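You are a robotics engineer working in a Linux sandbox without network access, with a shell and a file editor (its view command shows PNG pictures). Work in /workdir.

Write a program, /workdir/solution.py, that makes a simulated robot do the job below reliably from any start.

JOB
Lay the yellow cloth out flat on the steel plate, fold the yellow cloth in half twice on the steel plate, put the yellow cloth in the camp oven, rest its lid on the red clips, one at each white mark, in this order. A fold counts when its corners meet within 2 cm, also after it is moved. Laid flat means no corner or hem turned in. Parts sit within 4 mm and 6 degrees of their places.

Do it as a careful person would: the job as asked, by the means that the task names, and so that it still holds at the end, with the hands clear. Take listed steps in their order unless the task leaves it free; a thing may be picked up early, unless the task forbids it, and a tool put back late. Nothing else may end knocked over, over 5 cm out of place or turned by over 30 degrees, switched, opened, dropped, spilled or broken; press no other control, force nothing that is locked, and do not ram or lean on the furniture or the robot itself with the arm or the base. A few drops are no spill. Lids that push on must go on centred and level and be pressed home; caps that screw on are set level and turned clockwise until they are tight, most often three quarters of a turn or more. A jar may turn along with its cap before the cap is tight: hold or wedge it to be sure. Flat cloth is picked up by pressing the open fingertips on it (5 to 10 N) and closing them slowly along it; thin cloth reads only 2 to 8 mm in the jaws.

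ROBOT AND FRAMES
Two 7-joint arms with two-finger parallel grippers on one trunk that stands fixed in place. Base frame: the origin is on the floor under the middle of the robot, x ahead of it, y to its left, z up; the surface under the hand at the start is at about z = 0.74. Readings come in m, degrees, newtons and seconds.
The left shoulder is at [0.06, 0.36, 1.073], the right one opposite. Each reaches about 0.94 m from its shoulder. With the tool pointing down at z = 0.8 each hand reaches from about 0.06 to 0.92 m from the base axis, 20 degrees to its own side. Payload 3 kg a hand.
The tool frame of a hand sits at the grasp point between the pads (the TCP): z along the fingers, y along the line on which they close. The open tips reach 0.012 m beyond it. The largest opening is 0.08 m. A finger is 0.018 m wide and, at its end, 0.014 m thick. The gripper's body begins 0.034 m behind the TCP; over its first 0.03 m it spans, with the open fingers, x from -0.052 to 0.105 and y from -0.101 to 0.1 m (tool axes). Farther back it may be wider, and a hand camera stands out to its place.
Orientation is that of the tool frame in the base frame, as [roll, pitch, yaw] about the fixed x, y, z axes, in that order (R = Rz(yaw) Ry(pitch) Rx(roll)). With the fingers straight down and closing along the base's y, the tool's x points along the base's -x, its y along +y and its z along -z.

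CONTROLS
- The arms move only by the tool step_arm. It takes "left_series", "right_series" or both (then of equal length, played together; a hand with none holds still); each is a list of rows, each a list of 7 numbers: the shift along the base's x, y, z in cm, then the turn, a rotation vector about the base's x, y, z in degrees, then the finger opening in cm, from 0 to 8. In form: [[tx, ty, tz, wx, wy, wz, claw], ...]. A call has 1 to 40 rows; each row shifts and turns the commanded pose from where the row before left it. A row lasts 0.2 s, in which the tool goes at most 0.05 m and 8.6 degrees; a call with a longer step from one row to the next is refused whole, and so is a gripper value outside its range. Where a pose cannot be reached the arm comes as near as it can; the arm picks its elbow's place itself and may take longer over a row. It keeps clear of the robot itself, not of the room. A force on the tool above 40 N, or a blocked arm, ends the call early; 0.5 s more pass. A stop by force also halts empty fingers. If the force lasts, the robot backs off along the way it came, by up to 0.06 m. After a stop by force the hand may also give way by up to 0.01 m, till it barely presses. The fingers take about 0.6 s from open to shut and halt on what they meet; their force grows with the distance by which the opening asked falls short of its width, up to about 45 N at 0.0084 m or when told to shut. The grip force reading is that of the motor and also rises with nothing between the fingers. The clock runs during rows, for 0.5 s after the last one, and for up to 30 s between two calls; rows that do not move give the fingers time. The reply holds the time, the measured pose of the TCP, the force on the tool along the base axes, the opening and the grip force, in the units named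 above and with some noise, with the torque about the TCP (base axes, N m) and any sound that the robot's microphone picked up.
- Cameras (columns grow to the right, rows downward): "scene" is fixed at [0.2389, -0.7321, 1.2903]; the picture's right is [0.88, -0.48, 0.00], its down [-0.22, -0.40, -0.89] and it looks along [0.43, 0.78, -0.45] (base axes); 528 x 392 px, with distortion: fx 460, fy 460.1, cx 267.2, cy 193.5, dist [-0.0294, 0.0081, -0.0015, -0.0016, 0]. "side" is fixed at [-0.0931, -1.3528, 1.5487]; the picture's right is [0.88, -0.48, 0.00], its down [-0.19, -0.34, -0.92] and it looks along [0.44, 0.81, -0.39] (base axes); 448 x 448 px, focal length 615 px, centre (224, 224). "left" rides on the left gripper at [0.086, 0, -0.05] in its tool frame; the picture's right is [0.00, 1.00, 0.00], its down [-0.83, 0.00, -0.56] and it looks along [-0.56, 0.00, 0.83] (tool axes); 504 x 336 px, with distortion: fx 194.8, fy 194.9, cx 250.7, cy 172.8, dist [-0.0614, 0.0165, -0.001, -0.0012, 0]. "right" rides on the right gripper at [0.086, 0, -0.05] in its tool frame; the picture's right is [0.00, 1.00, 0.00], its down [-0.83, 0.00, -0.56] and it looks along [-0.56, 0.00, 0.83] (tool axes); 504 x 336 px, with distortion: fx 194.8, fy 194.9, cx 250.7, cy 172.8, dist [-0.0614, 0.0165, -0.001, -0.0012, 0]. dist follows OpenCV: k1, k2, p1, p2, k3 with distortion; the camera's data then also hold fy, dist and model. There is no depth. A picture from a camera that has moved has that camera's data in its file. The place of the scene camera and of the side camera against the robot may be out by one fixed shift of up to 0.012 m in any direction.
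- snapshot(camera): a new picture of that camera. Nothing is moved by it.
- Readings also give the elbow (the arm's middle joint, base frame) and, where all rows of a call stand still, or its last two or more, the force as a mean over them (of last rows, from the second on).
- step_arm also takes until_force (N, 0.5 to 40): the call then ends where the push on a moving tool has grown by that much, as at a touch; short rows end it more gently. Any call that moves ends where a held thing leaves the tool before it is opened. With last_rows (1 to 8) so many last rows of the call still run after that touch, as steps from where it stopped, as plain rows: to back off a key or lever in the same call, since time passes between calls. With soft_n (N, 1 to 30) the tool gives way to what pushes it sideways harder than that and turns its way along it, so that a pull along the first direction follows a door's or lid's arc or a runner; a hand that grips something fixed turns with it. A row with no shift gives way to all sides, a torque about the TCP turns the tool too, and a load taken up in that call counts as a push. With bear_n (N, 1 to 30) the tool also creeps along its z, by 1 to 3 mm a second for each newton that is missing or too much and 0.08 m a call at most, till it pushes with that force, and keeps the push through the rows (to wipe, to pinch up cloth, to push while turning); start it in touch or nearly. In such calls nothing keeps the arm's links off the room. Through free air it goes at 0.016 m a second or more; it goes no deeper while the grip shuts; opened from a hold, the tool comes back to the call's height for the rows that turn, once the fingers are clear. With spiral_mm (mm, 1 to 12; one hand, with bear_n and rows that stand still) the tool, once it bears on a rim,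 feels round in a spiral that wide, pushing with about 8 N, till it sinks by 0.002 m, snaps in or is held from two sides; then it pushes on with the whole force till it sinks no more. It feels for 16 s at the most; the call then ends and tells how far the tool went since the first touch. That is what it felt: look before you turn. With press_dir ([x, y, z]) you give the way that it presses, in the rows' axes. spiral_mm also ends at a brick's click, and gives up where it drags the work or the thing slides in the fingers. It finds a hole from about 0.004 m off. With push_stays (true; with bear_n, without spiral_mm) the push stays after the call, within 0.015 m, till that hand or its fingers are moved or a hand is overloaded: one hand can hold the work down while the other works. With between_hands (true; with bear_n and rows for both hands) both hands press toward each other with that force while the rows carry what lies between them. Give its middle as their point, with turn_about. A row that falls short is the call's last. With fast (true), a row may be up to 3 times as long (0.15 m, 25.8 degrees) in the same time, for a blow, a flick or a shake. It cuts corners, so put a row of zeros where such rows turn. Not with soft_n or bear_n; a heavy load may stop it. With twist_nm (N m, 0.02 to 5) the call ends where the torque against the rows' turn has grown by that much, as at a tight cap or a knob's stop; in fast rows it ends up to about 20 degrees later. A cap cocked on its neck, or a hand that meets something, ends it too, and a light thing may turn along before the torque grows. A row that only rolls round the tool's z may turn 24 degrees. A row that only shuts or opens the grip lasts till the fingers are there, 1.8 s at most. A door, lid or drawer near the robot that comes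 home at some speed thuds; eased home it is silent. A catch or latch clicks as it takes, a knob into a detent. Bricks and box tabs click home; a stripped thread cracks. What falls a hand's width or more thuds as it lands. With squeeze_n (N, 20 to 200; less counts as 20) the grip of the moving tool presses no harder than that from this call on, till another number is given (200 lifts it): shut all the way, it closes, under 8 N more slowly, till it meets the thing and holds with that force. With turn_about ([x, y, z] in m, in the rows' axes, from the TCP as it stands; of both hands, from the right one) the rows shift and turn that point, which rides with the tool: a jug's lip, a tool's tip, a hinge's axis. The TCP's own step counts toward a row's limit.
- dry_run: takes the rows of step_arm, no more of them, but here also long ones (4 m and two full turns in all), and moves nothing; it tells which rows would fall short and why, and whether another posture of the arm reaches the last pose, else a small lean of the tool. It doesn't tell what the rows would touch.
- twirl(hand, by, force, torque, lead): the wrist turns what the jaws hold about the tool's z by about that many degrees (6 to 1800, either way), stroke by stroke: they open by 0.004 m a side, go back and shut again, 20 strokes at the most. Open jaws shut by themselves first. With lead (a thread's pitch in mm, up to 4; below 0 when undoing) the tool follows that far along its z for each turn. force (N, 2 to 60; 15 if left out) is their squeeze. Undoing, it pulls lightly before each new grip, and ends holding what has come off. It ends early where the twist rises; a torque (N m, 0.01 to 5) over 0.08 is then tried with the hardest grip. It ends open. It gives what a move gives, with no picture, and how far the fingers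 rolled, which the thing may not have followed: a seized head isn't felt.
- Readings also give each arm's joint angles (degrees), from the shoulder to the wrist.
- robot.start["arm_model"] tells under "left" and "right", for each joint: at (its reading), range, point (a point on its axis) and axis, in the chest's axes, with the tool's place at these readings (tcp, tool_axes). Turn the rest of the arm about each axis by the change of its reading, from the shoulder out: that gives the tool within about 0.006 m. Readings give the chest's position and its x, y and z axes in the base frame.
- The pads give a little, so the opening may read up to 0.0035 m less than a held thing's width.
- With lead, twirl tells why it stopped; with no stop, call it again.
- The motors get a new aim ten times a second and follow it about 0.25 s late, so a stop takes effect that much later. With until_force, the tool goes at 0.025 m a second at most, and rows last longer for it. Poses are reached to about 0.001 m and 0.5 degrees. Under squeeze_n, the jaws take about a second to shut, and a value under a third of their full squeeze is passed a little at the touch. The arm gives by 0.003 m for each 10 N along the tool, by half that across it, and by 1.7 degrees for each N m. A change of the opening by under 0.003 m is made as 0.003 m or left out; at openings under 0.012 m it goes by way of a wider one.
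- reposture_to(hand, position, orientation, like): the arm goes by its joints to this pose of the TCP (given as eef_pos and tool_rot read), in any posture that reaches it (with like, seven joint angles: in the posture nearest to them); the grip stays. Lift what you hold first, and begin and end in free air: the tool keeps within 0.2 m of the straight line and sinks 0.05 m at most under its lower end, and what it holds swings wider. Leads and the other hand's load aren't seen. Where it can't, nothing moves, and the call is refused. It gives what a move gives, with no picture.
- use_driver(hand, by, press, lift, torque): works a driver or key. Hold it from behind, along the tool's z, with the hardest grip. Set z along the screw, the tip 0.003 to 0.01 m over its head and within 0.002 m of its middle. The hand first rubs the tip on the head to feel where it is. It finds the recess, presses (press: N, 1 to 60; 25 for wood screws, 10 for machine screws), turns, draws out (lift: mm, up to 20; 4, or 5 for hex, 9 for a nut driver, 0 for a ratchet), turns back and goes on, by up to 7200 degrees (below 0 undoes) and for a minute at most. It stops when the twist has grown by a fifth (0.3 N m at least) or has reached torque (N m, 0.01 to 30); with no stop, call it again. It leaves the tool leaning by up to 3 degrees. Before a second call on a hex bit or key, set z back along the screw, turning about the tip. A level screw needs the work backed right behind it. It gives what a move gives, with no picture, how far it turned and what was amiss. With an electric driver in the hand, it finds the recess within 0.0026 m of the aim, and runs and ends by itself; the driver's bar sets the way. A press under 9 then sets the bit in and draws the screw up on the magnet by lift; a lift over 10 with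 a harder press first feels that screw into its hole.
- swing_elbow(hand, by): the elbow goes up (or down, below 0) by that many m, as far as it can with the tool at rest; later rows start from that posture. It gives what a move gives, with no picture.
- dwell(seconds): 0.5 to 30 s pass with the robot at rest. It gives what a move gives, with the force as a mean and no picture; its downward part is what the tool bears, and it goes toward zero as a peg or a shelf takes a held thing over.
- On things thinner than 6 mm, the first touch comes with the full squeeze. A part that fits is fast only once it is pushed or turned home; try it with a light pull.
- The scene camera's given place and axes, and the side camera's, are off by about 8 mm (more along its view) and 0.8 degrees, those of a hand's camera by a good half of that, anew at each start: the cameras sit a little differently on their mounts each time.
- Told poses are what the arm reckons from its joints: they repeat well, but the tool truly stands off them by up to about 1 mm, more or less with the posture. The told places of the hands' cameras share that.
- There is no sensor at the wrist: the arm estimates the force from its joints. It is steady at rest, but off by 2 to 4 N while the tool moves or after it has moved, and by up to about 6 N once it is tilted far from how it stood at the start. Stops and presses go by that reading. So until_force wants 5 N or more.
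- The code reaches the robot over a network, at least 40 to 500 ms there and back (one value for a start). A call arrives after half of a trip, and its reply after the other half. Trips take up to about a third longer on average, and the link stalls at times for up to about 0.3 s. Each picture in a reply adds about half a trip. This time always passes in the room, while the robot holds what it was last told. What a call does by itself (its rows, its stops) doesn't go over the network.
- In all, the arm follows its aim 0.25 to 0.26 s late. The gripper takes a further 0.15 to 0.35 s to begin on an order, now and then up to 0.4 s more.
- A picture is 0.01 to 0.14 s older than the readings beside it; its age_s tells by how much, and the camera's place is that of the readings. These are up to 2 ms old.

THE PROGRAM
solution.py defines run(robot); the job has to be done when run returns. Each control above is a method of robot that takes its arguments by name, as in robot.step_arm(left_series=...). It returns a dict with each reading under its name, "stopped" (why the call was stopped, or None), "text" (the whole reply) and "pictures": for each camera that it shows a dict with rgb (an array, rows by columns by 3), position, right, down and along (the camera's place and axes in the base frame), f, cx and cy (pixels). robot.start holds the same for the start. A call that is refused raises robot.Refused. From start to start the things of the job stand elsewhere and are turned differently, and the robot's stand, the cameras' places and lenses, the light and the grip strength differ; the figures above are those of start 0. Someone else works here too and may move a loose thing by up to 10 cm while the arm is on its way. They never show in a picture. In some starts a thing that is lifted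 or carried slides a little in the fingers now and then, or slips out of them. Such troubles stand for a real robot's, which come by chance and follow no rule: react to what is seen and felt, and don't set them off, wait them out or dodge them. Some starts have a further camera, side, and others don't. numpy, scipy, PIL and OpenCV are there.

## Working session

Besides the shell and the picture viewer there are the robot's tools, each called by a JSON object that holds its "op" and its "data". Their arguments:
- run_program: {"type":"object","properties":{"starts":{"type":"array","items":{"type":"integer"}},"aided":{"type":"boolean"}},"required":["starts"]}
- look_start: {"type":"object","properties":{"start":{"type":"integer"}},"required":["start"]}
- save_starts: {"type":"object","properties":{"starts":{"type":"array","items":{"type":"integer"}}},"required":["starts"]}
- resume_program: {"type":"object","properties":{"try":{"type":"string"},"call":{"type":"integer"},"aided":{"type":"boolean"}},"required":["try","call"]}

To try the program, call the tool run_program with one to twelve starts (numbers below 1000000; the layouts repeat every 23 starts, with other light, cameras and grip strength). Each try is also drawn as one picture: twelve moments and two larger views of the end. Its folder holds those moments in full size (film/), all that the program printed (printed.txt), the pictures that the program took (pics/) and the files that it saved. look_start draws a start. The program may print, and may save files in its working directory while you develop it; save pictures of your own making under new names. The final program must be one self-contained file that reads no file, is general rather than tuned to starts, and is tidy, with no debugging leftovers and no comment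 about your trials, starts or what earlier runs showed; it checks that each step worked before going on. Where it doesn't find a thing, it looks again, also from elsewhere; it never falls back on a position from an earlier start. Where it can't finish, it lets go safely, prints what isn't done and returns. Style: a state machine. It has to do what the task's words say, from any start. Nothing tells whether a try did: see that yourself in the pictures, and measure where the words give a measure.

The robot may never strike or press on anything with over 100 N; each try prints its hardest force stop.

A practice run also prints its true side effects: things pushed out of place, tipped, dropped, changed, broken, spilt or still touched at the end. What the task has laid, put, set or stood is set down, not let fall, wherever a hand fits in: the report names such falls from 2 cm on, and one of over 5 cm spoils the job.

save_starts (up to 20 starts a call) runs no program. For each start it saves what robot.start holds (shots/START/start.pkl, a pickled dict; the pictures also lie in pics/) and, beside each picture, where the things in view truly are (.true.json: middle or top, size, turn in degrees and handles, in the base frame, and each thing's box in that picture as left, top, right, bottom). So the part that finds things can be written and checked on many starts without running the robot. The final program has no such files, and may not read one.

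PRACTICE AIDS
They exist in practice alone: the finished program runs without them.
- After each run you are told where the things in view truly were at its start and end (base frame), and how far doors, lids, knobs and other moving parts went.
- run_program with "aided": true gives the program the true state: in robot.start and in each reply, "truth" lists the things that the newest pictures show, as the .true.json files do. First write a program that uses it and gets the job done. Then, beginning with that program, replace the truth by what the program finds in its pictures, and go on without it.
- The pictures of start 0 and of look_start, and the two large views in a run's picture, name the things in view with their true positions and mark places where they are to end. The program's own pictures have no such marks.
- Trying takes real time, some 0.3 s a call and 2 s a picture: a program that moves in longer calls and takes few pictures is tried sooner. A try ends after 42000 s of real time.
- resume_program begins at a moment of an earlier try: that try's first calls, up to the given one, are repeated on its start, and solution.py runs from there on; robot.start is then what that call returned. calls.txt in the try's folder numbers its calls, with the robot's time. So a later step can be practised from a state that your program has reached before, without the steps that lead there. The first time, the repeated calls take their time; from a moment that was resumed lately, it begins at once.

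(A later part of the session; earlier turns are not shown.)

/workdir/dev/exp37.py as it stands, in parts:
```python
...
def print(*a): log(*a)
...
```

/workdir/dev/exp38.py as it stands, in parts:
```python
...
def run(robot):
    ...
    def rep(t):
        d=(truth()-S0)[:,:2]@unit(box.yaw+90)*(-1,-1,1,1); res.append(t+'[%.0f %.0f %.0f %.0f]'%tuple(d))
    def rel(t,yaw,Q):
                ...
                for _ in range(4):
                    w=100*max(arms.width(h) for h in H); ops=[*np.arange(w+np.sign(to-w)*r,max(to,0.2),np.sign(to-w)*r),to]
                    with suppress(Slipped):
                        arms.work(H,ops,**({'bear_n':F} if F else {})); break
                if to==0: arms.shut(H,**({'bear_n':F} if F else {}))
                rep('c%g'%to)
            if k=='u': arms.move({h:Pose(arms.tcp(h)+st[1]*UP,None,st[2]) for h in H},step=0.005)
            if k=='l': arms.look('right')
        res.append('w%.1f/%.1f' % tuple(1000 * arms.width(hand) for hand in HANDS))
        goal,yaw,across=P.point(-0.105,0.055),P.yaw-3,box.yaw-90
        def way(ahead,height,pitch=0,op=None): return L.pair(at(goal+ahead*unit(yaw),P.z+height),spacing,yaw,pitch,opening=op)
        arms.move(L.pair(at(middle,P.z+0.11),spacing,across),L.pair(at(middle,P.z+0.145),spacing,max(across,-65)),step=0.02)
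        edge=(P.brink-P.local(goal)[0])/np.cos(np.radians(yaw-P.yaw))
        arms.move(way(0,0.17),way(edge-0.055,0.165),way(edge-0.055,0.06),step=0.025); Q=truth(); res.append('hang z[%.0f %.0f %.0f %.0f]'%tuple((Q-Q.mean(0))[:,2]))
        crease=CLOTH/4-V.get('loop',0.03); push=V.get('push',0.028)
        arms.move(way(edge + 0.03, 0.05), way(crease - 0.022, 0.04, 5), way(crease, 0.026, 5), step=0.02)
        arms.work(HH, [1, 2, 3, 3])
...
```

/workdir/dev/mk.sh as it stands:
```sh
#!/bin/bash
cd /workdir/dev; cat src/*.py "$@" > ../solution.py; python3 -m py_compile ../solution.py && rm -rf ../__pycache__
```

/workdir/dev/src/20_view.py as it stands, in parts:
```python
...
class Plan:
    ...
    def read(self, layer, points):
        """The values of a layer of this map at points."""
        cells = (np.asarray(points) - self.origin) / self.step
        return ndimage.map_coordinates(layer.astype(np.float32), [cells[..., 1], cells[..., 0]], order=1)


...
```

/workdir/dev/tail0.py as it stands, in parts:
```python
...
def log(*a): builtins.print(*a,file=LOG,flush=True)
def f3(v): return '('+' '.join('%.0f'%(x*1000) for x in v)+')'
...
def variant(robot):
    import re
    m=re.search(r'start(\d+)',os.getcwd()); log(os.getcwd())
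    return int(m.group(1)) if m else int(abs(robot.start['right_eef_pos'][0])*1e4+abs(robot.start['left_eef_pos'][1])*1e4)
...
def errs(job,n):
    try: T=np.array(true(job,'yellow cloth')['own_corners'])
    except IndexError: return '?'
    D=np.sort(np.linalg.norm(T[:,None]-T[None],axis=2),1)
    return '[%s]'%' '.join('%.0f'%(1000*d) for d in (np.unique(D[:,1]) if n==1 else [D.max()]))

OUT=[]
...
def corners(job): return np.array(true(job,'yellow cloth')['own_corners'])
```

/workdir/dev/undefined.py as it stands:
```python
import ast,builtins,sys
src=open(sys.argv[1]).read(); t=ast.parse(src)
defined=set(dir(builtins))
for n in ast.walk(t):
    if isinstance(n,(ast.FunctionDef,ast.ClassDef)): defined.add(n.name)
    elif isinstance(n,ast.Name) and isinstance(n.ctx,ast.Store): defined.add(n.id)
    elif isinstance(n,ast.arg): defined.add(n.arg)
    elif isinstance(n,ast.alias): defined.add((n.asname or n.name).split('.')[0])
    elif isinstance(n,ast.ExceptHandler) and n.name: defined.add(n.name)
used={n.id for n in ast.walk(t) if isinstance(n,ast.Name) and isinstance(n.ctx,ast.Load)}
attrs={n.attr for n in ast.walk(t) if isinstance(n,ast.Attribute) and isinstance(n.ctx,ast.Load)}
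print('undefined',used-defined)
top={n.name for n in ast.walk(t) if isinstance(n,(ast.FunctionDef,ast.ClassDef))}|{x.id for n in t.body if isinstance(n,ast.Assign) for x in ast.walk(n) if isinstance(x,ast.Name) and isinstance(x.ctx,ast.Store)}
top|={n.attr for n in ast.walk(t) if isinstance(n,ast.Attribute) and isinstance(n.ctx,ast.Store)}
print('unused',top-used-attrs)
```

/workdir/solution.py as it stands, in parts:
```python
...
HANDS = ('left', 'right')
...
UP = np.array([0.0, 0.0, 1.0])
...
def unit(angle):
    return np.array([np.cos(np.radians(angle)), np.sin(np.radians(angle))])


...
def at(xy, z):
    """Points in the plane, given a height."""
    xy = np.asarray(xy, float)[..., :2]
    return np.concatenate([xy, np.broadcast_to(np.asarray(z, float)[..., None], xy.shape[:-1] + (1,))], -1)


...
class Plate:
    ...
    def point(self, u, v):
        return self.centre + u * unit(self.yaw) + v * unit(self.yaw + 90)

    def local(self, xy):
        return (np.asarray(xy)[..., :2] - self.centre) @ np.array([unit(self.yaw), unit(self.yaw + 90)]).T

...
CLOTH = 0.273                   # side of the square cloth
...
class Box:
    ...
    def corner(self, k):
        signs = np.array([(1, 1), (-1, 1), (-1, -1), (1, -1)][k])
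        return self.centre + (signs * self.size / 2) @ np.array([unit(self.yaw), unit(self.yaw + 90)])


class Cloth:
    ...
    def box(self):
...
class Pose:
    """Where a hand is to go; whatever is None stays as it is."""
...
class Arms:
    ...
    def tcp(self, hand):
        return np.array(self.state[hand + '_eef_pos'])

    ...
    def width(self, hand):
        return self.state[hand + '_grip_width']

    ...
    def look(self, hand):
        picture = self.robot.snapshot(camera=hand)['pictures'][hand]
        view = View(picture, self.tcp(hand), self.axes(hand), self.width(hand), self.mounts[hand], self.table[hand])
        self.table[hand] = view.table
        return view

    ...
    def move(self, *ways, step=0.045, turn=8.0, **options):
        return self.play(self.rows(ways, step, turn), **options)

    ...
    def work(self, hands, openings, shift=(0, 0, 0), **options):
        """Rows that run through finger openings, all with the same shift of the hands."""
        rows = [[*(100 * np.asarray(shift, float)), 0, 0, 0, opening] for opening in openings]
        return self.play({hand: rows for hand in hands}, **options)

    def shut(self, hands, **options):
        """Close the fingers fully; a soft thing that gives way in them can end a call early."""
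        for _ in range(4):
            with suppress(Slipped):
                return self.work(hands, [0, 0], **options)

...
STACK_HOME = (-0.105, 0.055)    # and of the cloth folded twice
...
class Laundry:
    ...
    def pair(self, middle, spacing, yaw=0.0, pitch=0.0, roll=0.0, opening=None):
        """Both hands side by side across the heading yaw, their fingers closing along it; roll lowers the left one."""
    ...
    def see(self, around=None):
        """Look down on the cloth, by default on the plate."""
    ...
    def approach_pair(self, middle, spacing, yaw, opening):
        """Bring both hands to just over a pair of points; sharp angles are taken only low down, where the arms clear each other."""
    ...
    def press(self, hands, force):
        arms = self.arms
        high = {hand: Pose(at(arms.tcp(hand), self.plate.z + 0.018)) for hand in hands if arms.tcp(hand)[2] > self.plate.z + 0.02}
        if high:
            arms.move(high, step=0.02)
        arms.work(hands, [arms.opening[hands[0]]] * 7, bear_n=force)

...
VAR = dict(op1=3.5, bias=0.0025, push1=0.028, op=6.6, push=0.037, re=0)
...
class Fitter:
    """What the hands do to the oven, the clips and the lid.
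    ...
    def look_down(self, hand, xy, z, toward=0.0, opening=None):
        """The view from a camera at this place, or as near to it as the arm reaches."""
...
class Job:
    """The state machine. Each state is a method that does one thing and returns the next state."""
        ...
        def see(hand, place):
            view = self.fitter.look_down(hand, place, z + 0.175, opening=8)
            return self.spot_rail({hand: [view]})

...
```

```bash
cd /workdir/dev; grep -H OUT ../runs/124_start*/log.txt | sed 's/.*_start//; s/\/log.txt:OUT//; s/E([^)]*)/E/g' | sort -n | cut -c1-700; python3 f1.py 124
```

```text
0 0.33 h 0.64 d108 0.79 o181 0.90 sm 0.89 s-105 0.86 d189 0.96 o200 1.05 sm 1.06 E a0 F1[4 10]1.9/1.9 F2[12]3.4/4.6:144+140 ok R0 0.52 s80 0.51 s0 0.51 d127 0.51 unfold 0.42 s12 0.46 d135 0.81 o152 1.02 sm 1.04 E a1 F1[8 24]1.9/1.9 F2[33]2.7/6.5:147+143 R1 0.63 s24 0.63 o176 1.05 sm 1.05 E a0 F1[3 4]1.9/1.9 F2[12]3.4/4.6:140+139 ok R0 0.59 s-101 0.52 s-24 0.52 o178 1.03 sm 1.04 E 1.04 E a1 !fold_once 0.99 E
0/log.txt:    i=(self.k+self.n1)%len(V1); self.n1+=1; VAR.update(V1[i]); log('FOLD1',i,V1[i]); OUT.append('a%d'%i); return Job.fold_once(self)
1 0.33 h 0.60 s-42 0.60 o190 1.04 sm 1.04 s75 0.93 s104 0.83 s6 0.87 !spread 0.30 h 0.39 h 0.40 s0 0.40 d87 0.52 unfold 0.39 s-120 0.39 d85 0.46 unfold !unfold 0.44 h 0.48 s-110 0.49 !spread 0.47 d95 0.88 o193 1.03 sm 1.05 E a1 F1[8 59]2.4/2.0 F2[18]3.4/4.3:140+139 ok R0 0.25 h 0.47 s-106 0.48 s-12 0.49 o160 0.52 unfold 0.34 h 0.55 d144
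2 0.32 h 0.67 s-36 0.67 o194 1.01 sm 1.03 s75 0.86 s18 0.82 d194 0.93 s12 0.92 o198 0.96 sm 1.04 E a0 F1[5 13]2.2/1.9 F2[33]3.4/3.7:147+139 R1 0.48 s91 0.50 s-6 0.49 o176 0.45 unfold 0.42 h 0.43 h 0.46 s0 0.46 d85 0.73 o151 1.02 sm 1.03 E a1 !fold_once 1.00 E 1.01 E a0 F1[3 13]1.9/2.5 F2[21]6.5/4.7:142+139 ok R0 0.26 h 0.59 h 0.51 s-123 0.51 d148 0.71 s18 0.80 s30 0.87 o178
2/log.txt:    i=(self.k+self.n1)%len(V1); self.n1+=1; VAR.update(V1[i]); log('FOLD1',i,V1[i]); OUT.append('a%d'%i); return Job.fold_once(self)
3 0.33 h 0.59 s6 0.59 d90 0.70 s-103 0.64 s-18 0.67 s-6 0.68 o125 0.87 sm 0.89 s72 0.86 d123 0.73 s85 0.73 o173 1.06 sm 1.02 E 1.05 E 1.05 E a1 F1[5 6]2.0/2.0 F2[17]4.9/3.5:141+140 ok R1 0.48 s-48 0.47 d88 0.82 s12 0.82 o195 1.04 sm 1.03 E a0 F1[3 5]2.0/2.0 F2[20]6.7/4.6:144+139
4 0.32 h 0.64 d86 0.75 o189 1.05 sm 1.04 s75 0.93 s6 0.96 sm 0.88 s175 0.83 s0 0.83 d188 0.94 s24 0.90 o202 1.05 sm 1.04 E a0 F1[4 6]2.0/2.0 F2[25]6.2/3.3:146+140 R0 0.26 h 0.25 h 0.42 h !hang 0.27 h 0.53 s-104 0.55 s6 0.55 d84 0.75 s12 0.74 o181 1.04 sm 1.03 E 1.05 sm 1.04 E 1.05 sm 1.04 E a1 F1[11 12]2.2/1.8 F2[36]3.3/4.0:139+147
5 0.32 h 0.65 o164 0.84 s-106 0.82 o182 1.04 sm 1.05 s74 1.01 sm 1.01 d199 0.97 o195 1.05 sm 1.05 E 1.07 E a1 F1[5 10]2.1/2.1 F2[15]4.0/7.0:136+140 ok R0 0.56 d103 0.48 unfold 0.44 h !hang 0.43 h 0.40 h 0.58 s-107 0.59 !spread 0.24 h 0.40 h 0.42 h 0.32 h 0.42 s-71 0.50 s120 0.47 o156 1.03 sm 1.03 E 1.04 E a0 F1[8 8]1.9/2.1 F2[30]3.8/4.2:146+141
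6 0.32 h 0.70 s-42 0.70 d117 0.84 o206 1.06 sm 1.07 E a0 F1[6 6]2.1/2.1 F2[22]4.0/4.8:148+142 R2 0.53 s-125 0.53 d90 0.45 unfold 0.49 d116 0.75 s-102 0.65 o192 0.88 sm 0.95 s76 0.93 s18 0.90 d195 0.97 o196 1.08 sm 1.07 E a1 F1[9 10]2.1/2.1 F2[26]3.4/5.3:141+142 ok R0 0.41 h 0.38 h 0.52 h 0.45 s-102 0.45 s-24 0.47 o199 0.72 h 0.46 h
7 0.32 h 0.62 d109 0.80 s6 0.80 o153 1.02 sm 1.05 E a1 F1[2 5]1.8/2.1 F2[20]3.8/4.9:145+141 R2 0.56 s67 0.55 d133 0.89 s6 0.91 o188 1.02 sm 1.06 E 1.07 E a0 F1[5 28]1.8/2.1 F2[32]3.5/4.2:141+140 ok R0 0.40 h 0.36 h 0.63 !spread 0.62 o160 0.86 sm 0.95 s163 0.81 s105 0.66 s24 0.65 s12 0.66 d185 0.96 s18 0.95 o193 1.02 sm 1.05 E 0.97 s165 0.74 s12 0.75 d184 0.89 s24 0.81 o199
8 0.32 h 0.64 s-48 0.66 d108 0.87 o195 1.01 sm 1.04 E a0 F1[2 6]2.0/2.0 F2[9]6.4/6.0:140+142 ok R0 0.49 s-98 0.49 s179 0.49 s0 0.49 h 0.44 s0 0.43 h 0.43 s-42 0.44 s-12 0.44 d96 0.34 unfold 0.51 s-30 0.51 !spread 0.26 h 0.53 s75 0.52 o204 1.01 sm 1.03 E a1 F1[3 3]2.0/1.8 F2[38]6.0/6.4:150+141 R1 0.54 s-92 0.53 o219 0.54 unfold 0.33 h
9 0.32 h 0.67 d104 0.82 s0 0.82 o172 1.07 sm 1.06 E a1 F1[5 8]1.8/1.8 o197 0.65 s0 0.64 d104 0.81 o175 1.06 sm 1.06 E a0 F1[2 5]2.1/1.8 F2[20]3.1/5.2:142+139 ok R0 0.43 s-81 0.43 d108 0.80 o174 0.88 sm 0.90 s78 0.83 d200 0.96 s18 0.94 o195 1.06 sm 1.05 E a1 !fold_once 1.03 E 1.04 E a0 F1[7 7]2.1/2.1 F2[22]3.4/4.2:143+141 ok R1 0.55 h 0.65 d117 0.68 s-100 0.65 o194 1.02 sm
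9/log.txt:    i=(self.k+self.n1)%len(V1); self.n1+=1; VAR.update(V1[i]); log('FOLD1',i,V1[i]); OUT.append('a%d'%i); return Job.fold_once(self)
10 0.32 h 0.61 d106 0.79 o179 0.95 sm 0.94 s-103 0.93 d199 0.93 s18 0.92 o197 1.03 sm 1.06 E a0 F1[3 7]2.5/2.0 F2[18]5.3/3.9:141+140 ok R1 0.33 h 0.39 h 0.53 s-42 0.53 h 0.56 s-36 0.55 d125 0.78 o147 0.90 sm 0.91 s74 0.92 s101 0.76 s0 0.81 d194 0.90 s24 0.86 o193 1.00 sm 1.03 E 1.05 sm 1.05 E a1 F1[11 23]2.2/2.0 F2[37]5.3/3.9:150+144 R0 0.31 h 0.30 h 0.43 h 0.53 s-114
11 0.32 h 0.65 d121 0.81 s6 0.81 o194 1.01 sm 1.04 s-104 0.93 s24 0.99 sm 0.98 s18 0.99 d189 0.94 o200 0.95 sm 1.04 E 1.06 E s-107 1.04 s12 1.02 d181 0.97 o197 1.06 sm 1.06 E 1.06 E 1.06 E d194 0.96 o196 1.07 sm 1.07 E 1.06 E a1 F1[5 5]2.1/2.1 F2[17]3.4/3.9:139+140 ok R1 0.48 h !hang 0.49 h 0.44 h 0.41 h !hang 0.41 s-36 0.41 h 0.44 s74 0.44 s0 0.48 !spread 0.31 h
  0 24 a0   1.9/1.9 [3, 0, 1, 2] off L-1 R+2 hang ( -9  -4  -1) ( -4  -4  -1) end ( -4  -1   1) ( -9  -3   1)
  0 38 a1   1.9/1.9 [3, 2, 1, 0] off L-4 R-2 hang (-64 -12  -1) (-10  -5   3) end (-13 -12  16) (  2  -8   1)
  0 46 a0   1.9/1.9 [0, 3, 2, 1] off L-3 R-0 hang (-17   3   1) (-25  -1  -1) end ( -3   0   1) ( -2  -1   3)
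  0 59 a1   3.4/4.6 [1, 2, 3, 0] off L-5 R-1 hang ( -9  -2   3) (  2   0   5) end (-270  11   0) (-247   2   6)
  1 37 a1   2.4/2.0 [3, 2, 1, 0] off L+2 R-0 hang (-44 -32   0) (-31 -29   7) end ( -6  -3   4) (-16 -57   0)
  2 24 a0   2.2/1.9 [3, 2, 1, 0] off L-4 R-4 hang (-36  -3  -2) (-21  -8   0) end ( -7  -6   9) (  0  -5   1)
  2 39 a1   3.4/3.7 [3, 0, 1, 2] off L-1 R-3 hang (-13  -9  16) ( 13  -6   3) end (-272  -8  -4) (-251  -6   0)
  2 45 a0   1.9/2.5 [3, 0, 1, 2] off L-1 R-2 hang (-14 -13   1) (-28 -15   7) end ( -4 -12   2) ( -2  -1   2)
  3 34 a1   2.0/2.0 [3, 0, 1, 2] off L+1 R+1 hang (-22  -6  -1) ( -9  -2   2) end ( -1   2   4) ( -2   1   6)
  3 47 a0   2.0/2.0 [2, 1, 0, 3] off L+1 R+3 hang (-14  -1   1) (-34  23   1) end ( -3   0   1) (  0   5   2)
  4 30 a0   2.0/2.0 [3, 0, 1, 2] off L-3 R+2 hang (-18  -3   6) ( -8  -4   1) end (  1  -3   2) ( -5  -2   2)
  4 58 a1   2.2/1.8 [1, 0, 3, 2] off L-0 R-2 hang (-32   1  -6) (-45 -16  -4) end ( -3   1  12) (-10  -2   3)
  5 29 a1   2.1/2.1 [3, 2, 1, 0] off L-2 R-1 hang (-27 -19  -1) (-42   0  -1) end ( -3  -7   7) ( -5   1   0)
  5 53 a0   1.9/2.1 [1, 2, 3, 0] off L-4 R+3 hang (-36 -24   2) ( -2  -1  -2) end (  1  -3   7) ( -8   0   0)
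  6 20 a0   2.1/2.1 [2, 1, 0, 3] off L-1 R+1 hang (-22   5   0) ( -2  -5   5) end ( -5   3   2) ( -5   0   3)
  6 40 a1   2.1/2.1 [2, 1, 0, 3] off L+2 R+1 hang (-10   9  -2) (-57   9  -7) end ( -8   4   2) (-10   2   2)
  7 19 a1   1.8/2.1 [3, 2, 1, 0] off L-3 R-3 hang (-23 -17  -6) (-30 -24  12) end ( -1  -5   2) (  0  -2   1)
  7 34 a0   1.8/2.1 [2, 3, 0, 1] off L+7 R-1 hang ( -3  34 -11) (-18  -5   0) end (-23  16  -3) ( -1  -5   1)
  8 19 a0   2.0/2.0 [2, 1, 0, 3] off L+1 R-1 hang (-10   0  -1) (  0   1   4) end ( -6  -1   2) (  0   1   2)
  8 44 a1   2.0/1.8 [2, 1, 0, 3] off L-0 R-3 hang ( -7   6   4) (  9  24   1) end ( -2   0   2) (  0   2   2)
  9 20 a1   1.8/1.8 [3, 2, 1, 0] off L+1 R+2 hang (-49   4   1) (-13   1  -2) end (  4   2   1) ( -7   3   1)
  9 30 a0   2.1/1.8 [2, 3, 0, 1] off L+4 R+3 hang ( -6   4   4) (-38   1   4) end ( -4   2   1) (  1   1   2)
  9 45 a1   3.1/5.2 [3, 0, 1, 2] off L+4 R+3 hang (  1  -5   7) ( 11  -6  19) end (-271   8   0) (-254  12  -1)
  9 51 a0   2.1/2.1 [3, 0, 1, 2] off L+4 R+4 hang (-11  -9  -2) ( -2  -1  -1) end ( -4  -6   0) ( -6  -2   2)
 10 24 a0   2.5/2.0 [3, 0, 1, 2] off L-2 R-0 hang (-15  -2  -1) ( -9  -4  -1) end ( -2  -1   2) ( -7  -1   1)
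 10 50 a1   2.2/2.0 [3, 0, 1, 2] off L+1 R+1 hang (-48 -22  -2) (-30 -17   3) end (-18 -14  -3) ( -4  -9   4)
 11 56 a1   2.1/2.1 [2, 3, 0, 1] off L-1 R-0 hang ( -6   7   4) (-18   3  -1) end ( -2  -1   4) ( -3   1   4)
```

```bash
cd /workdir/dev; ls -t exp*.py | head -16 | tr '\n' ' '; echo; grep -H OUT ../runs/0[6-9][0-9]_start*/log.txt | grep -v '^../runs/068\|^../runs/097\|OUT.append' | sed 's/..\/runs\///; s/_start/_/; s/\/log.txt:OUT//' | cut -c1-260 | tail -50
```

```text
exp37.py exp38.py exp36.py exp35.py exp34.py exp33.py exp32.py exp31.py exp30.py exp29.py exp28.py exp27.py exp26.py exp25.py exp24.py exp22.py 
065_0 0.32 0.64 drawn109 0.79 out162 0.87 sm 0.86 drawn193 0.74 s34/0 0.73 out139 0.92 sm 0.92 0.53 s30/-42 0.50 drawn85 0.67 s15/6 0.68 out137 0.73 s47/30 0.75 out201 0.98 sm 1.04 F1[2 23] !fold_again F1[7 24] !fold_again F1[7 24] !fold_again F1[7 24] !fold_a
065_1 0.33 0.61 s21/0 0.62 drawn100 0.89 s30/0 0.87 out198 1.04 sm 1.05 F1[6 8] !fold_again F1[6 9] !fold_again F1[6 9] !fold_again F1[6 9] !fold_again F1[6 9] !fold_again F1[6 9] !fold_again F1[6 9] !fold_again F1[6 9] !fold_again F1[6 9]
065_2 0.32 0.74 s0/-24 0.79 out196 1.05 sm 1.04 F1[3 24] !fold_again !find_things F1[9 22] out198 0.46 0.43 0.55 s45/-36 0.55 drawn127 0.77 s47/42 0.85 out194 1.05 sm 1.04 F1[8 9] out200 0.52 s30/0 0.52 out200 0.52 s30/-12 0.52 out163 0.54 s54/-6 0.53 drawn141
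098_12 {'s': 12, 'op': 6, 'prog': [('p', 10), ('c', 5, 10), ('c', 4, 10), ('l',), ('c', 2, 10), ('l',), ('c', 0, 10)]} c5[4 4 5 6] c4[8 8 11 12] c2[18 19 20 21] c0[26 19 23 28] w5.2/4.4 end(149 139)[26](2 -6 2)(-11 1 0)(-4 11 -1)(13 -6 -1)
099_12 {'s': 12, 'op': 8, 'loop': 0.04, 'prog': [('p', 10), ('c', 7, 10), ('c', 6, 10), ('l',), ('c', 4, 10), ('l',), ('c', 0, 10)]} c7[4 4 6 7] c6[9 9 11 11] c4[19 19 21 21] c0[28 29 34 35] w3.2/4.8 end(140 139)[12](-5 0 2)(-3 -1 0)(1 2 -2)(7 -1 -2)
```

```bash
cd /workdir/dev; for n in 28 29 30 31 32 33 34 35 36; do echo "== $n"; grep -v '^$' exp$n.py | cut -c1-230 | sed -n '1,200p' | grep -i 'def \|#' | head -6; done; ls ../runs | sed -n '/^069/,/^097/p' | tr '\n' ' '; for r in ../runs/0[7-9]*_start*; do case $r in *097*|*098*|*099*) continue;; esac; echo $(basename $r) $(head -c 420 $r/printed.txt | tr '\n' ' '); done | cut -c1-330
```

```text
== 28
def run(robot):
    def see(t,side=True):
== 29
def run(robot):
    def J(s): print(s,np.round(A.state[h+'_joint angles']).astype(int).tolist(),f3(A.tcp(h)),f3(A.state[h+'_elbow']))
    def visit(y,tag):
== 30
def fold_strip(self, box):
def corners(job): return np.array(true(job,'yellow cloth')['own_corners'])
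def run(robot):
== 31
def corners(job): return np.array(true(job,'yellow cloth')['own_corners'])
def run(robot):
== 32
def run(robot):
    def rep(t,yaw):
== 33
def run(robot):
== 34
def run(robot):
    def rep(t):
    def tips(u,h,tilt,opening=None):
== 35
def run(robot):
    def rep(t,yaw,snap=False):
        def way(ahead,height,pitch=0,op=None): return L.pair(at(goal+ahead*unit(yaw),P.z+height),spacing,yaw,pitch,opening=op)
== 36
def run(robot):
    def rep(t,snap=True):
        def way(ahead,height,pitch=0,op=None): return L.pair(at(goal+ahead*unit(yaw),P.z+height),spacing,yaw,pitch,opening=op)
069_start0 069_start1 069_start2 069_start3 070_start0 071_start9 072_start9 073_start9 074_start9 075_start9 076_start9 077_start9 078_start9 079_start9 080_start10 081_start9 082_start10 083_start9 084_start10 085_start9 086_start10 087_start10 088_start9 089_start10 090_start9 091_start9 092_start10 093_start10 094_start9 095_start10 096_start9 097_start11 070_start0 sw [-51, 29, 62, 119, -65, 29, -124] (700 -256 989) (234 -461 1330) a [-54, 12, 60, 143, -89, 12, -92] (549 -238 913) (181 -405 1373) a [-52, 42, 43, 128, -125, 20, -82] (591 -348 780) (264 -527 1266) a [-64, 14, 56, 141, -75, 6, -119] (591 -348 930) (175 -441 1368) a [-49, 27, 59, 120, -63, 27, -126] (699 -256 989) (
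071_start9 3.9/2.3 [87] [ 21. -37. 2.] [-21. 32. -1.] [-22. 38. -1.] [ 23. -34. -1.] (172 153)
072_start9 2.9/2.1 [68] [ 17. -25. 2.] [-17. 26. 0.] [-19. 28. -1.] [ 20. -28. -1.] (168 144)
073_start9 EXC
074_start9 EXC
075_start9 EXC
076_start9 2.9/2.1 [73] [ 18. -28. 2.] [-20. 29. 1.] [-22. 28. -1.] [ 24. -29. -1.] (170 147)
077_start9 2.3/2.1 [202] [ 19. -91. 3.] [-23. 68. -1.] [-16. 108. -1.] [ 21. -86. -1.] (168 196)
078_start9 2.9/4.2 [16] [-3. -0. 6.] [-1. 0. 0.] [-6. -0. -3.] [10. 0. -3.] (143 140)
079_start9 F2 2.9/3.9 [20] [-1 -3 5] [ 0 -1 0] [-9 7 -2] [ 9 -2 -2] EXC
080_start10 F2 3.1/5.0 [19] [-3 3 6] [-7 4 0] [ 3 -1 -2] [ 8 -6 -3] EXC
081_start9 S0 [284] [-2 7 4] [-13 8 7] 0.756 S1 [283] [0 6 4] [-13 9 7] 0.756 F2 2.9/3.9 [22] [ 0 -4 5] [ 2 -1 0] [-10 9 -2] [ 8 -3 -2] 0.759 C2 2.9/3.9 [23] [ 1 -4 6] [ 2 -1 0] [-11 9 -2] [ 8 -3 -2] 0.762 off 2.9/3.9 [23] [ 1 -5 6] [ 1 -2 0] [-10 10 -3] [ 8 -4 -2] 0.76 OV 4.7 [21] [ 4 -3 6] [0 0 1] [-11 7 -4] [ 6 -4 -4] 0.788
082_start10 S0 [275] [-3 -1 6] [-4 -3 1] 0.756 S1 [276] [-3 -1 6] [-3 -4 1] 0.751 F2 4.2/6.7 [24] [-4 3 6] [-11 7 -2] [ 6 -4 -2] [ 9 -6 -2] 0.755 C2 4.2/6.7 [23] [-3 3 6] [-11 7 -2] [ 6 -4 -2] [ 8 -6 -2] 0.754 off 4.2/6.7 [23] [-3 4 7] [-9 9 -3] [ 5 -5 -1] [ 8 -7 -2] 0.757 OV 4.2 [19] [3 3 6] [-9 8 -2] [ 3 -4 -2] [ 3 -7 -4] 0.78
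083_start9 F2 4.4/2.6 [70] [ 19 -24 2] [-21 23 0] [-23 26 -1] [ 25 -25 -1] 0.769
084_start10 F2 4.8/4.2 [12] [ 1 -2 7] [-3 -1 -1] [-2 5 -2] [ 5 -1 -3] 0.754
085_start9 2.9/2.3 [85] [ 21 -28 2] [-15 11 -1] [-30 39 -1] [ 24 -22 -1] (170 154)
086_start10 [np.int64(3), np.int64(2), np.int64(1), np.int64(0)] S (39 165 4) (42 166 -2) (47 -106 -2) (43 -109 -1) 0.756 T (247 67 4) (249 64 -2) (-19 65 -15) (-24 69 -13) 0.755 C 3.1 (239 67 4) (241 64 -2) (-5 37 -19) (-36 59 -4) 0.771 (30, 105, 0) (5 68 -132) (-10 64 -135) (-5 17 102) (19 64 136) 0.881 (195, 100, 5) (21 70 -2
087_start10 [np.int64(3), np.int64(2), np.int64(1), np.int64(0)] S (39 185 4) (42 186 -2) (47 -86 -2) (43 -89 -1) 0.756 T (246 68 4) (247 65 -2) (-19 62 -17) (-23 66 -16) 0.755 C 3.1 (238 71 4) (242 66 -2) (-17 43 18) (-27 51 32) 0.775 (30, 105, 0) (6 88 -122) (-19 85 -132) (29 43 126) (34 53 142) 0.885 EXC
088_start9 [np.int64(2), np.int64(1), np.int64(0), np.int64(3)] S (34 174 7) (37 167 3) (79 -107 3) (65 -100 10) 0.756 T (243 79 7) (237 77 3) (-30 51 -20) (-30 65 -5) 0.754 C 3.4 (237 81 7) (231 80 3) (-8 52 12) (-21 66 34) 0.772 (30, 105, 0) (16 105 -123) (8 102 -118) (30 51 114) (41 63 137) 0.876 EXC
089_start10 [np.int64(3), np.int64(2), np.int64(1), np.int64(0)] S (39 195 4) (42 196 -2) (47 -76 -2) (43 -79 -1) 0.756 T (247 67 4) (248 64 -2) (-20 63 -15) (-24 67 -13) 0.755 C 7.8 (243 69 4) (246 65 -2) (-24 60 10) (-31 62 18) 0.766 (30, 105, 0) (-14 51 -134) (11 -10 -222) (-12 73 -87) (28 67 130) 0.876 (120, 100, 10) (-6 70 
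090_start9 [np.int64(2), np.int64(1), np.int64(0), np.int64(3)] S (34 184 7) (37 177 3) (79 -97 3) (65 -90 10) 0.756 T (245 73 7) (239 71 3) (-29 51 -20) (-29 65 -3) 0.754 C 3.4 (238 77 7) (231 75 3) (-8 52 12) (-22 66 32) 0.772 (30, 105, 0) (-52 105 -116) (-65 86 -108) (29 51 115) (35 64 138) 0.876 (120, 100, 10) (-8 110 -69) (
091_start9 hang [44] [-15 -10 7] [-4 -4 5] [ 2 19 -20] [18 -5 9] 3.4/3.4(152 143) [43] [ 1 -7 4] [ 2 -4 -1] [-19 18 -1] [15 -8 -1]
092_start10 hang [23] [-14 -1 4] [ 1 0 -3] [ 3 0 -1] [9 0 0] 3.4/4.5(142 146) [21] [ 8 -7 6] [ 3 -4 -2] [-6 7 -1] [-4 4 -4]
093_start10 hang [20] [-11 -4 5] [ 0 1 -3] [ 2 3 -2] [ 8 -1 0] (16, 40, 5) [15] [-5 0 6] [-3 1 -1] [ 1 3 -2] [ 6 -4 -3] (38, 26, 5) [16] [-5 0 6] [-3 0 -1] [ 2 3 -2] [ 7 -3 -3] (38, 26, 5, 1.3) [16] [-5 0 6] [-3 0 -1] [ 2 3 -2] [ 7 -3 -3] (38, 26, 5, 3) [16] [-5 0 6] [-3 0 -1] [ 2 3 -2] [ 7 -3 -3] (95, 28, 15) [21] [ 8 -5 6] [ 2
094_start9 hang [49] [-23 -13 6] [-1 -6 2] [ 0 19 -18] [24 0 9] (16, 40, 5) [38] [-3 -9 3] [ 0 -5 -1] [-14 19 -1] [16 -5 -1] (38, 26, 5) [39] [-2 -9 3] [ 1 -5 -1] [-15 19 -1] [17 -5 -1] (38, 26, 5, 3) [40] [-6 -8 2] [-1 -6 -1] [-13 19 -1] [19 -5 -1] (62, 28, 5) [41] [-1 -7 3] [ 4 -6 0] [-18 19 -1] [14 -6 -1] (72, 28, 5) [41] [ 3
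095_start10 hang [44] [-19 2 -2] [ 7 16 -20] [ 5 -5 6] [ 7 -12 14] (16, 40, 5) [44] [-13 0 4] [-20 8 -1] [12 1 -1] [21 -9 -1] (38, 26, 5) [44] [-12 1 4] [-20 9 -1] [12 0 -1] [ 20 -10 -1] (38, 26, 5, 3) [46] [-13 1 4] [-20 10 -1] [12 0 -1] [ 21 -11 -1] (62, 33, 5) [46] [-12 1 4] [-20 10 -1] [11 0 -1] [ 21 -11 -1] (75, 33, 10) [46
096_start9 box (4 1) -0.3 (275 276) pinch 2.1/2.3 L -241 1 3 R -240 1 6 yaw 0.4 0.2 x 872 0.756 hang L -10 6 0 R -21 15 -16 yaw -1.5 0.8 x 497 0.799 (51, 26, 5) L -2 5 4 R -7 6 8 yaw 1.0 2.1 x 588 0.764 (51, 26, 5, 3) L -2 5 4 R -6 6 8 yaw 1.5 2.3 x 588 0.76 (75, 27, 10) L -2 5 4 R -6 6 7 yaw 1.3 2.1 x 589 0.761 (95, 28, 15) L -
```

```bash
cd /workdir/dev; cat exp34.py | cut -c1-260; for r in 086_start10 089_start10 090_start9; do cat ../runs/$r/printed.txt | sed 's/np.int64//g' | cut -c1-200; done; ls ../runs/090_start9 | head -30 | tr '\n' ' '
```

```text
def run(robot):
    V=pop(); job=restore(robot,V['run']); L=job.laundry; P=job.plate; arms=job.arms; v=V.get('v',0.01)
    def rep(t):
        Q=corners(job)[order]; print(t,*[f3(np.r_[P.local(q)-[P.brink,v],q[2]-P.z]) for q in Q],true(job,'yellow cloth')['top_z'])
    def tips(u,h,tilt,opening=None):
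        axes=tipped(P.yaw,tilt)@tool(P.yaw+90)
        return {'right':Pose(L.spot(P.brink+u,v+V['dv'],h)-TIP*axes[:,2],axes,opening)}
    try:
        if 'order' not in V:
            TAG[0]='strip'; box=Cloth(arms.look('left'),P.point(-0.02,0.04),0.28,P).box(); S=corners(job)
            z=np.argsort(S[:,1]); R,Lf=z[:2],z[2:]; order=[Lf[np.argmax(S[Lf,2])],Lf[np.argmin(S[Lf,2])],R[np.argmin(S[R,2])],R[np.argmax(S[R,2])]]
            print(order); rep('S')
            L.approach('left',Pose(box.centre,tool(box.yaw),8)); L.press(('left',),6); z=arms.tcp('left')[2]
            arms.move({'left':Pose(at(P.point(-0.05,v),z),tool(P.yaw-55))},{'left':Pose(None,tool(P.yaw-90))},{'left':Pose(at(P.point(P.brink-0.028+CLOTH/2,v),z))},step=0.008,turn=4,bear_n=6)
            L.see(); rep('T')
            arms.travel({'left':Pose(L.spot(P.brink+0.07,v+0.26,0.15),tool(P.yaw-90,25),8)}); arms.move({'left':Pose(L.spot(P.brink+0.07,v+0.17,0.07),tool(P.yaw-90,35))})
            arms.travel(tips(0.02,0.15,0,7))
            arms.move(tips(-0.02,0.07,50),tips(-0.035,0.003,50),step=0.03)
            arms.arrive(tips(0.012,0.001,50),step=0.012)
            with suppress(Slipped): arms.move(tips(-0.003,0.005,50,0),step=0.002)
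            arms.shut(('right',)); TAG[0]='side'; arms.look('left'); rep('C %.1f'%(1000*arms.width('right')))
            arms.move(tips(0.02,0.065,38),tips(0.06,0.15,15),tips(0.09,0.26,0),tips(0.02,0.28,0),tips(-0.055,0.27,0),tips(-0.055,0.12,0),step=0.025,turn=5)
            robot.dwell(seconds=0.5)
        else: order=V['order']
        TAG[0]='side'
        for w in V['way']:
            arms.move(tips(w[0]/1000,w[1]/1000,*w[2:]),step=0.015,turn=5); arms.look('left'); rep(str(w))
        TAG[0]='stack'; arms.move(tips(0,0.1,30)); b=L.see().box(); log(b); rep('F2'+errs(job,2))
    except Exception: log(traceback.format_exc()); print('EXC')
[(3), (2), (1), (0)]
S (39 165 4) (42 166 -2) (47 -106 -2) (43 -109 -1) 0.756
T (247 67 4) (249 64 -2) (-19 65 -15) (-24 69 -13) 0.755
C 3.1 (239 67 4) (241 64 -2) (-5 37 -19) (-36 59 -4) 0.771
(30, 105, 0) (5 68 -132) (-10 64 -135) (-5 17 102) (19 64 136) 0.881
(195, 100, 5) (21 70 -2) (21 69 -0) (159 16 95) (177 62 128) 0.875
(145, 100, 15) (21 70 -2) (21 69 -0) (111 14 91) (109 49 116) 0.875
(105, 65, 35) (21 70 -2) (21 69 -0) (75 14 44) (65 41 57) 0.836
(75, 35, 45) (21 70 -2) (21 69 -0) (52 16 9) (36 49 25) 0.804
(57, 16, 45) (21 70 -2) (21 68 -0) (49 17 -0) (25 54 4) 0.783
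(62, 22, 45, 1.6) (21 70 -2) (21 68 -0) (50 17 -0) (28 49 1) 0.787
(35, 35, 45) (21 70 -2) (21 69 -0) (46 20 2) (28 66 1) 0.761
F2[56] (21 70 -2) (21 69 -0) (46 20 2) (28 66 1) 0.761
[(3), (2), (1), (0)]
S (39 195 4) (42 196 -2) (47 -76 -2) (43 -79 -1) 0.756
T (247 67 4) (248 64 -2) (-20 63 -15) (-24 67 -13) 0.755
C 7.8 (243 69 4) (246 65 -2) (-24 60 10) (-31 62 18) 0.766
(30, 105, 0) (-14 51 -134) (11 -10 -222) (-12 73 -87) (28 67 130) 0.876
(120, 100, 10) (-6 70 -76) (8 -1 -175) (-16 100 -29) (113 68 125) 0.871
(205, 100, 22) (13 79 -2) (-39 6 -78) (62 101 -1) (191 68 122) 0.87
(155, 100, 22) (13 78 -2) (-37 8 -79) (62 100 -1) (141 66 121) 0.869
(115, 65, 35) (13 78 -2) (-37 8 -80) (62 100 -1) (95 67 80) 0.83
(80, 35, 45) (13 78 -2) (-37 8 -80) (62 100 -1) (57 66 48) 0.799
(57, 16, 45) (13 78 -2) (-36 8 -81) (61 100 -2) (35 67 27) 0.778
(62, 22, 45, 1.6) (12 78 -2) (-35 8 -81) (61 100 -2) (30 62 19) 0.777
(35, 35, 45) (12 78 -2) (-35 8 -81) (61 100 -2) (3 59 31) 0.79
F2[172] (-6 78 -4) (-19 11 -103) (42 98 5) (-23 -59 -19) 0.776
[(2), (1), (0), (3)]
S (34 184 7) (37 177 3) (79 -97 3) (65 -90 10) 0.756
T (245 73 7) (239 71 3) (-29 51 -20) (-29 65 -3) 0.754
C 3.4 (238 77 7) (231 75 3) (-8 52 12) (-22 66 32) 0.772
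(30, 105, 0) (-52 105 -116) (-65 86 -108) (29 51 115) (35 64 138) 0.876
(120, 100, 10) (-8 110 -69) (-18 107 -62) (118 51 110) (120 64 133) 0.871
(205, 100, 22) (20 105 4) (26 101 6) (201 51 109) (197 64 132) 0.87
(155, 100, 22) (20 105 4) (26 101 6) (152 51 108) (148 64 132) 0.87
(115, 65, 35) (20 105 4) (26 101 6) (109 51 73) (101 65 95) 0.833
(80, 35, 45) (20 105 4) (26 101 6) (74 51 41) (62 64 62) 0.8
(57, 16, 45) (20 105 4) (26 101 6) (51 52 23) (38 65 44) 0.782
(62, 22, 45, 1.6) (20 105 4) (26 101 6) (51 52 23) (41 65 40) 0.778
(35, 35, 45) (20 105 4) (26 101 6) (37 46 6) (33 64 24) 0.77
F2[61] (20 105 4) (26 101 6) (37 46 6) (33 64 24) 0.77
calls.txt film.png log.txt printed.txt solution.py v001.pkl v002.pkl v003.pkl v004.pkl v005.pkl v006.pkl v007.pkl v008.pkl v009.pkl v010.pkl v011.pkl v012.pkl v013.pkl 
```

```bash
cd /workdir/dev; cat > f2.py <<'E'
import sys,glob,re,numpy as np
def C(l):
    m=re.findall(r'\((-?\d+) (-?\d+) (-?\d+)\)',l); return np.array(m,float) if len(m)==4 else None
def s(P): return ''.join('(%3.0f %3.0f %2.0f)'%tuple(p) for p in P)
for d in sorted(glob.glob('/workdir/runs/%s_start*'%sys.argv[1]),key=lambda s:int(s.split('start')[1])):
    L=open(d+'/log.txt').read().split('\n'); stage=0; n=0
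    for i,l in enumerate(L):
        if l.startswith('look') and C(l) is not None:
            last=C(l)
            if stage==1 and 'inspect' in l:
                Q=last[order]; D=np.linalg.norm(Q[:,None]-Q[None],axis=2).max(); S=S[order]
                print('%2s'%d.split('start')[1],n,l.split()[1],'%2.0f'%D,w,'strip(%3.0f %3.0f)(%3.0f %3.0f)'%(*(S[0]-S[1])[:2],*(S[3]-S[2])[:2]),'laid',s(H-H[3]),'end',s((Q-Q[3])[:3])); stage=0
        if l.startswith('FOLD2'):
            S=last; z=np.argsort(S[:,1]); R,Lf=z[:2],z[2:]; order=[Lf[np.argmax(S[Lf,2])],Lf[np.argmin(S[Lf,2])],R[np.argmin(S[R,2])],R[np.argmax(S[R,2])]]; stage=1; n+=1
        if l.startswith('STEP pinch'): w=l.split()[2]
        if stage and l.startswith('STEP laid') and C(l) is not None: H=C(l)[order]
E
python3 f2.py 124 | sed 's/(  0   0  0) end/ end/' | sort -k2,2n -s
```

```text
 0 1 25 12 3.4/4.6 strip( -4  -1)( -9  -3) laid (-13   4  4)(-13   3  0)(  0   6  2) end (  3  -5  4)( -8  -1  3)(  1   5  1)
 1 1 38 18 3.4/4.3 strip( -6  -3)(  0   0) laid (-17   6  7)(-17   6  4)(  0   0  0) end (-14   5 10)(-15   5  4)(  0   0  0)
 2 1 25 33 3.4/3.7 strip( -7  -6)(  0  -5) laid (-22   8 11)(-32  12  0)( -2   3  2) end (-22   8 10)(-31  12  0)( -2   3  2)
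 3 1 36 17 4.9/3.5 strip( -1   2)( -2   1) laid (-16   8  7)(-14   6  1)(-12  12  0) end (-11   2  7)(-14   4  2)(-14   9  0)
 4 1 32 25 6.2/3.3 strip(  1  -3)( -5  -2) laid (-14  11  3)(-22  13  1)(-16  15  0) end (-12   9  3)(-22  12  1)(-17  14  0)
 5 1 30 15 4.0/7.0 strip( -3  -7)(  0   0) laid ( -3  -3 11)( -4  -2  1)(  0   0  0) end (  6  -8 11)( -3  -2  1)(  0   0  0)
 6 1 22 22 4.0/4.8 strip( -5   3)( -5   0) laid (-23  10  2)(-15   9  2)(-15   7  0) end (  1  -5  4)(  5  -3  2)(-15   7  0)
 7 1 20 20 3.8/4.9 strip( -1  -5)(  0  -2) laid (-11   3  5)(-19  13  0)( -4   2  1) end ( -4   1  5)(-16  12  1)( -3   3  1)
 8 1 21  9 6.4/6.0 strip( -6  -1)(  0   1) laid (-16   2  3)(-12   4  1)( -2   1  1) end (  0  -7  4)( -4  -1  2)( -3   1  1)
 9 1 31 20 3.1/5.2 strip( -4   2)(  1   1) laid (-14   0  2)(-14   3  1)(-17   8  0) end (-13   0  3)(-15   3  2)(-18   8  0)
10 1 25 18 5.3/3.9 strip( -2  -1)( -7  -1) laid (-13   6  4)(-12   4  2)(-13  13  0) end (-11   6  5)(-12   4  2)(-13  13  0)
11 1 57 17 3.4/3.9 strip( -2  -1)( -3   1) laid (-15   3 15)(-15   4 12)( -4   1  3) end ( -7  -3 15)(-11  -1 12)( -5   0  2)
 0 2 39 33 2.7/6.5 strip(-13 -12)(  2  -8) laid (-13   4 15)(-24  26  0)(-11   5  4) end ( -4   0 15)(-21  24  1)(-11   5  5)
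 2 2 46 21 6.5/4.7 strip( -4 -12)( -2  -1) laid ( -8   3  4)(-14   2  0)(-17  13  0) end ( -7   3  4)(-13   1  0)(-16  13  0)
 3 2 49 20 6.7/4.6 strip( -3   0)(  0   5) laid (-26  10  0)(-26  10 -1)(-16   6 -1) end (  1  -2  2)(  2  -3  0)(-16   6 -1)
 4 2 60 36 3.3/4.0 strip( -3   1)(-10  -2) laid (-10   3  8)(-14  10 -1)(-17  32 -5) end ( -8   2  8)(-12   9  1)(-17  32 -4)
 5 2 55 30 3.8/4.2 strip(  1  -3)(  0   0) laid (-17  11  8)(-25  17  0)(  0   0  0) end (-17  11  8)(-25  17  0)(  0   0  0)
 6 2 41 26 3.4/5.3 strip( -8   4)(-10   2) laid (-22   8  1)(-16  10  0)( -8   4  1) end (-25   6  1)(-21   8  0)( -8   3  1)
 7 2 35 32 3.5/4.2 strip( 23 -16)( -1  -5) laid ( -2  24 11)(-11  -4  2)( -4   0  2) end ( -1  25 10)(-11  -4  2)( -4   0  2)
 8 2 45 38 6.0/6.4 strip( -2   0)(  0   2) laid (-15   3  3)(-12   1  0)(-28  26  2) end (-12   2  2)(-11   0  0)(-28  25  2)
 9 2 52 22 3.4/4.2 strip(  0   0)( -6  -2) laid ( 16  -9  1)( 16  -9  1)( -7   6  0) end ( 11  -7  1)( 11  -7  1)( -7   6  1)
10 2 51 37 5.3/3.9 strip( 18  14)( -4  -9) laid (-29  25  0)(-14   9  0)(-15  31  0) end (-28  24  0)(-12   8  1)(-15  31  0)
 0 3 47 12 3.4/4.6 strip( -3   0)( -2  -1) laid (-14   8  2)(-13   6  1)(-10   6  0) end (-10   5  3)(-10   4  1)( -9   6  0)
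```

```bash
cd /workdir/dev; cat > exp39.py <<'E'
_print=print
def print(*a): log(*a)
exec(open('/workdir/dev/vars39.py').read())
class One(Job):
    def fold_once(self):
        VAR.update(self.V); log('FOLD1',0,self.V); return Job.fold_once(self)
    def fold_again(self):
        log('FOLD2'); V=self.V; L=self.laundry; P=self.plate; arms=self.arms; robot=arms.robot; box=self.box; res=self.res
        S=corners(self); z=np.argsort(S[:,1]); R,Lf=z[:2],z[2:]
        order=[Lf[np.argmax(S[Lf,2]-0.02*S[Lf,0])],Lf[np.argmin(S[Lf,2]-0.02*S[Lf,0])],R[np.argmin(S[R,2]-0.02*S[R,0])],R[np.argmax(S[R,2]-0.02*S[R,0])]]; S0=1000*S[order]
        def truth():
            arms.truth=robot.snapshot(camera='scene')['truth']; return 1000*corners(self)[order]
        def rep(t):
            d=(truth()-S0)[:,:2]@unit(box.yaw+90)*(-1,-1,1,1); res.append(t+'[%.0f %.0f %.0f %.0f]'%tuple(d))
        def rel(t,Q): res.append(t+''.join('(%.0f %.0f)'%tuple(q[:2]) for q in (Q-Q[3])[:3]))
        ahead=unit(box.yaw); spacing=V.get('sp',0.112); middle=box.centre+(box.size[0]/2-V.get('edge',0.007)-spacing/2)*ahead+V.get('s',0)*unit(box.yaw+90)
        res.append('S(%.0f %.0f)(%.0f %.0f)'%(*(S0[0]-S0[1])[:2],*(S0[3]-S0[2])[:2]))
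        L.outward=True; H=HANDS
        L.approach_pair(middle, spacing, box.yaw - 90, V['op']); TAG[0]='arch'
        mid=1000*arms.tcp('right'); res.append('c%+.0f/%+.0f'%tuple((mid-(S0[a]+S0[b])/2)[:2]@unit(box.yaw+90) for a,b in ((0,3),(1,2))))
        for st in V['prog']:
            k=st[0]
            if k=='H': H={'l':('left',),'r':('right',),'b':HANDS}[st[1]]
            if k=='m': arms.move({h:Pose(arms.tcp(h)+at(d[0]*ahead,d[1])/1000) for h,d in zip(HANDS,st[1:]) if d},step=0.005,turn=2)
            if k=='p': L.press(H,st[1])
            if k=='c':
                to,F=st[1:3]; r=st[3] if len(st)>3 else 0.5
                for _ in range(4):
                    w=100*max(arms.width(h) for h in H); ops=[*np.arange(w+np.sign(to-w)*r,max(to,0.2),np.sign(to-w)*r),to]
                    with suppress(Slipped):
                        arms.work(H,ops,**({'bear_n':F} if F else {})); break
                if to==0: arms.shut(H,**({'bear_n':F} if F else {}))
                rep('%g'%to)
            if k=='u': arms.move({h:Pose(arms.tcp(h)+st[1]*UP,None,st[2]) for h in H},step=0.005)
            if k=='l': arms.look('right')
        res.append('w%.1f/%.1f' % tuple(1000 * arms.width(hand) for hand in HANDS))
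        goal,yaw,across=P.point(*STACK_HOME),P.yaw-3,box.yaw-90
        def way(ahead,height,pitch=0,op=None): return L.pair(at(goal+ahead*unit(yaw),P.z+height),spacing,yaw,pitch,opening=op)
        arms.move(L.pair(at(middle,P.z+0.11),spacing,across),L.pair(at(middle,P.z+0.145),spacing,max(across,-65)),step=0.02)
        edge=(P.brink-P.local(goal)[0])/np.cos(np.radians(yaw-P.yaw))
        arms.move(way(0,0.17),way(edge-0.055,0.165),way(edge-0.055,0.06),step=0.025)
        crease=CLOTH/4-0.03; h,pitch=V.get('lay',(0.026,5))
        with suppress(Unreachable): arms.move(way(edge + 0.03, 0.05), way(crease - 0.022, 0.04, pitch), way(crease, h, pitch), step=0.02)
        rel('laid',truth())
        arms.work(HANDS, V.get('open',[1, 2, 3, 3]))
        with suppress(Unreachable): arms.move(*[way(crease + a, b, 5) for a,b in V['push']], step=0.012)
        TAG[0]='stack'; b=L.see().box(); log(b); rel('end'+errs(self,2)+f3(b.size),1000*corners(self)[order])
        if V.get('close'):
            TAG[0]='corner'; Fitter(arms,P).look_down('left',b.corner(2)+0.02*unit(45),P.z+0.11,-45,8)
    def inspect(self):
        return Job.inspect(self) if self.arms.state['t']<TMAX or self.done else None
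TMAX=800
def run(robot):
    job=One(robot); job.k=variant(robot); job.V=V=VS[job.k%len(VS)]; job.res=[]
    try: job.run()
    except Exception: log(traceback.format_exc()); OUT.append('CRASH')
    log('OUT',*OUT); log('RES',V['n'],*job.res)
E
cat > vars39.py <<'E'
plain=[('p',10),('c',3,10),('c',2,10),('c',0,10)]
soft=[('p',10),('c',2.8,10),('u',0.006,None),('c',0,0)]
hi=[(0.037,0.028),(0.037,0.05)]; lo=[(0.0,0.023),(0.037,0.023),(0.037,0.05)]
VS=[dict(n='plain72 lo 35',op=7.2,prog=plain,push=lo,op1=3.5),dict(n='soft72 lo 44',op=7.2,prog=soft,push=lo,op1=4.4),
    dict(n='plain72 hi 44',op=7.2,prog=plain,push=hi,op1=4.4),dict(n='soft72 hi 35',op=7.2,prog=soft,push=hi,op1=3.5)]
E
cat > res.sh <<'E'
#!/bin/bash
grep -H '^RES' /workdir/runs/$1_start*/log.txt | sed 's/.*_start//; s/\/log.txt:RES//' | sort -k2,2 -s
E
cat > out.sh <<'E'
#!/bin/bash
grep -H '^OUT' /workdir/runs/$1_start*/log.txt | sed 's/.*_start//; s/\/log.txt:OUT//; s/E([^)]*)/E/g' | sort -n | cut -c1-${2:-600}
E
chmod +x res.sh out.sh; sed -i "s/VAR.update(self.V)/VAR.update({k:v for k,v in self.V.items() if k[-1]=='1' or k=='bias'})/" exp39.py; ./mk.sh tail0.py exp39.py; python3 undefined.py ../solution.py
```

```text
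undefined {'VS'}
unused {'handpic', 'scene', '_print', 'NP', 'restore', 'clipstate'}
```

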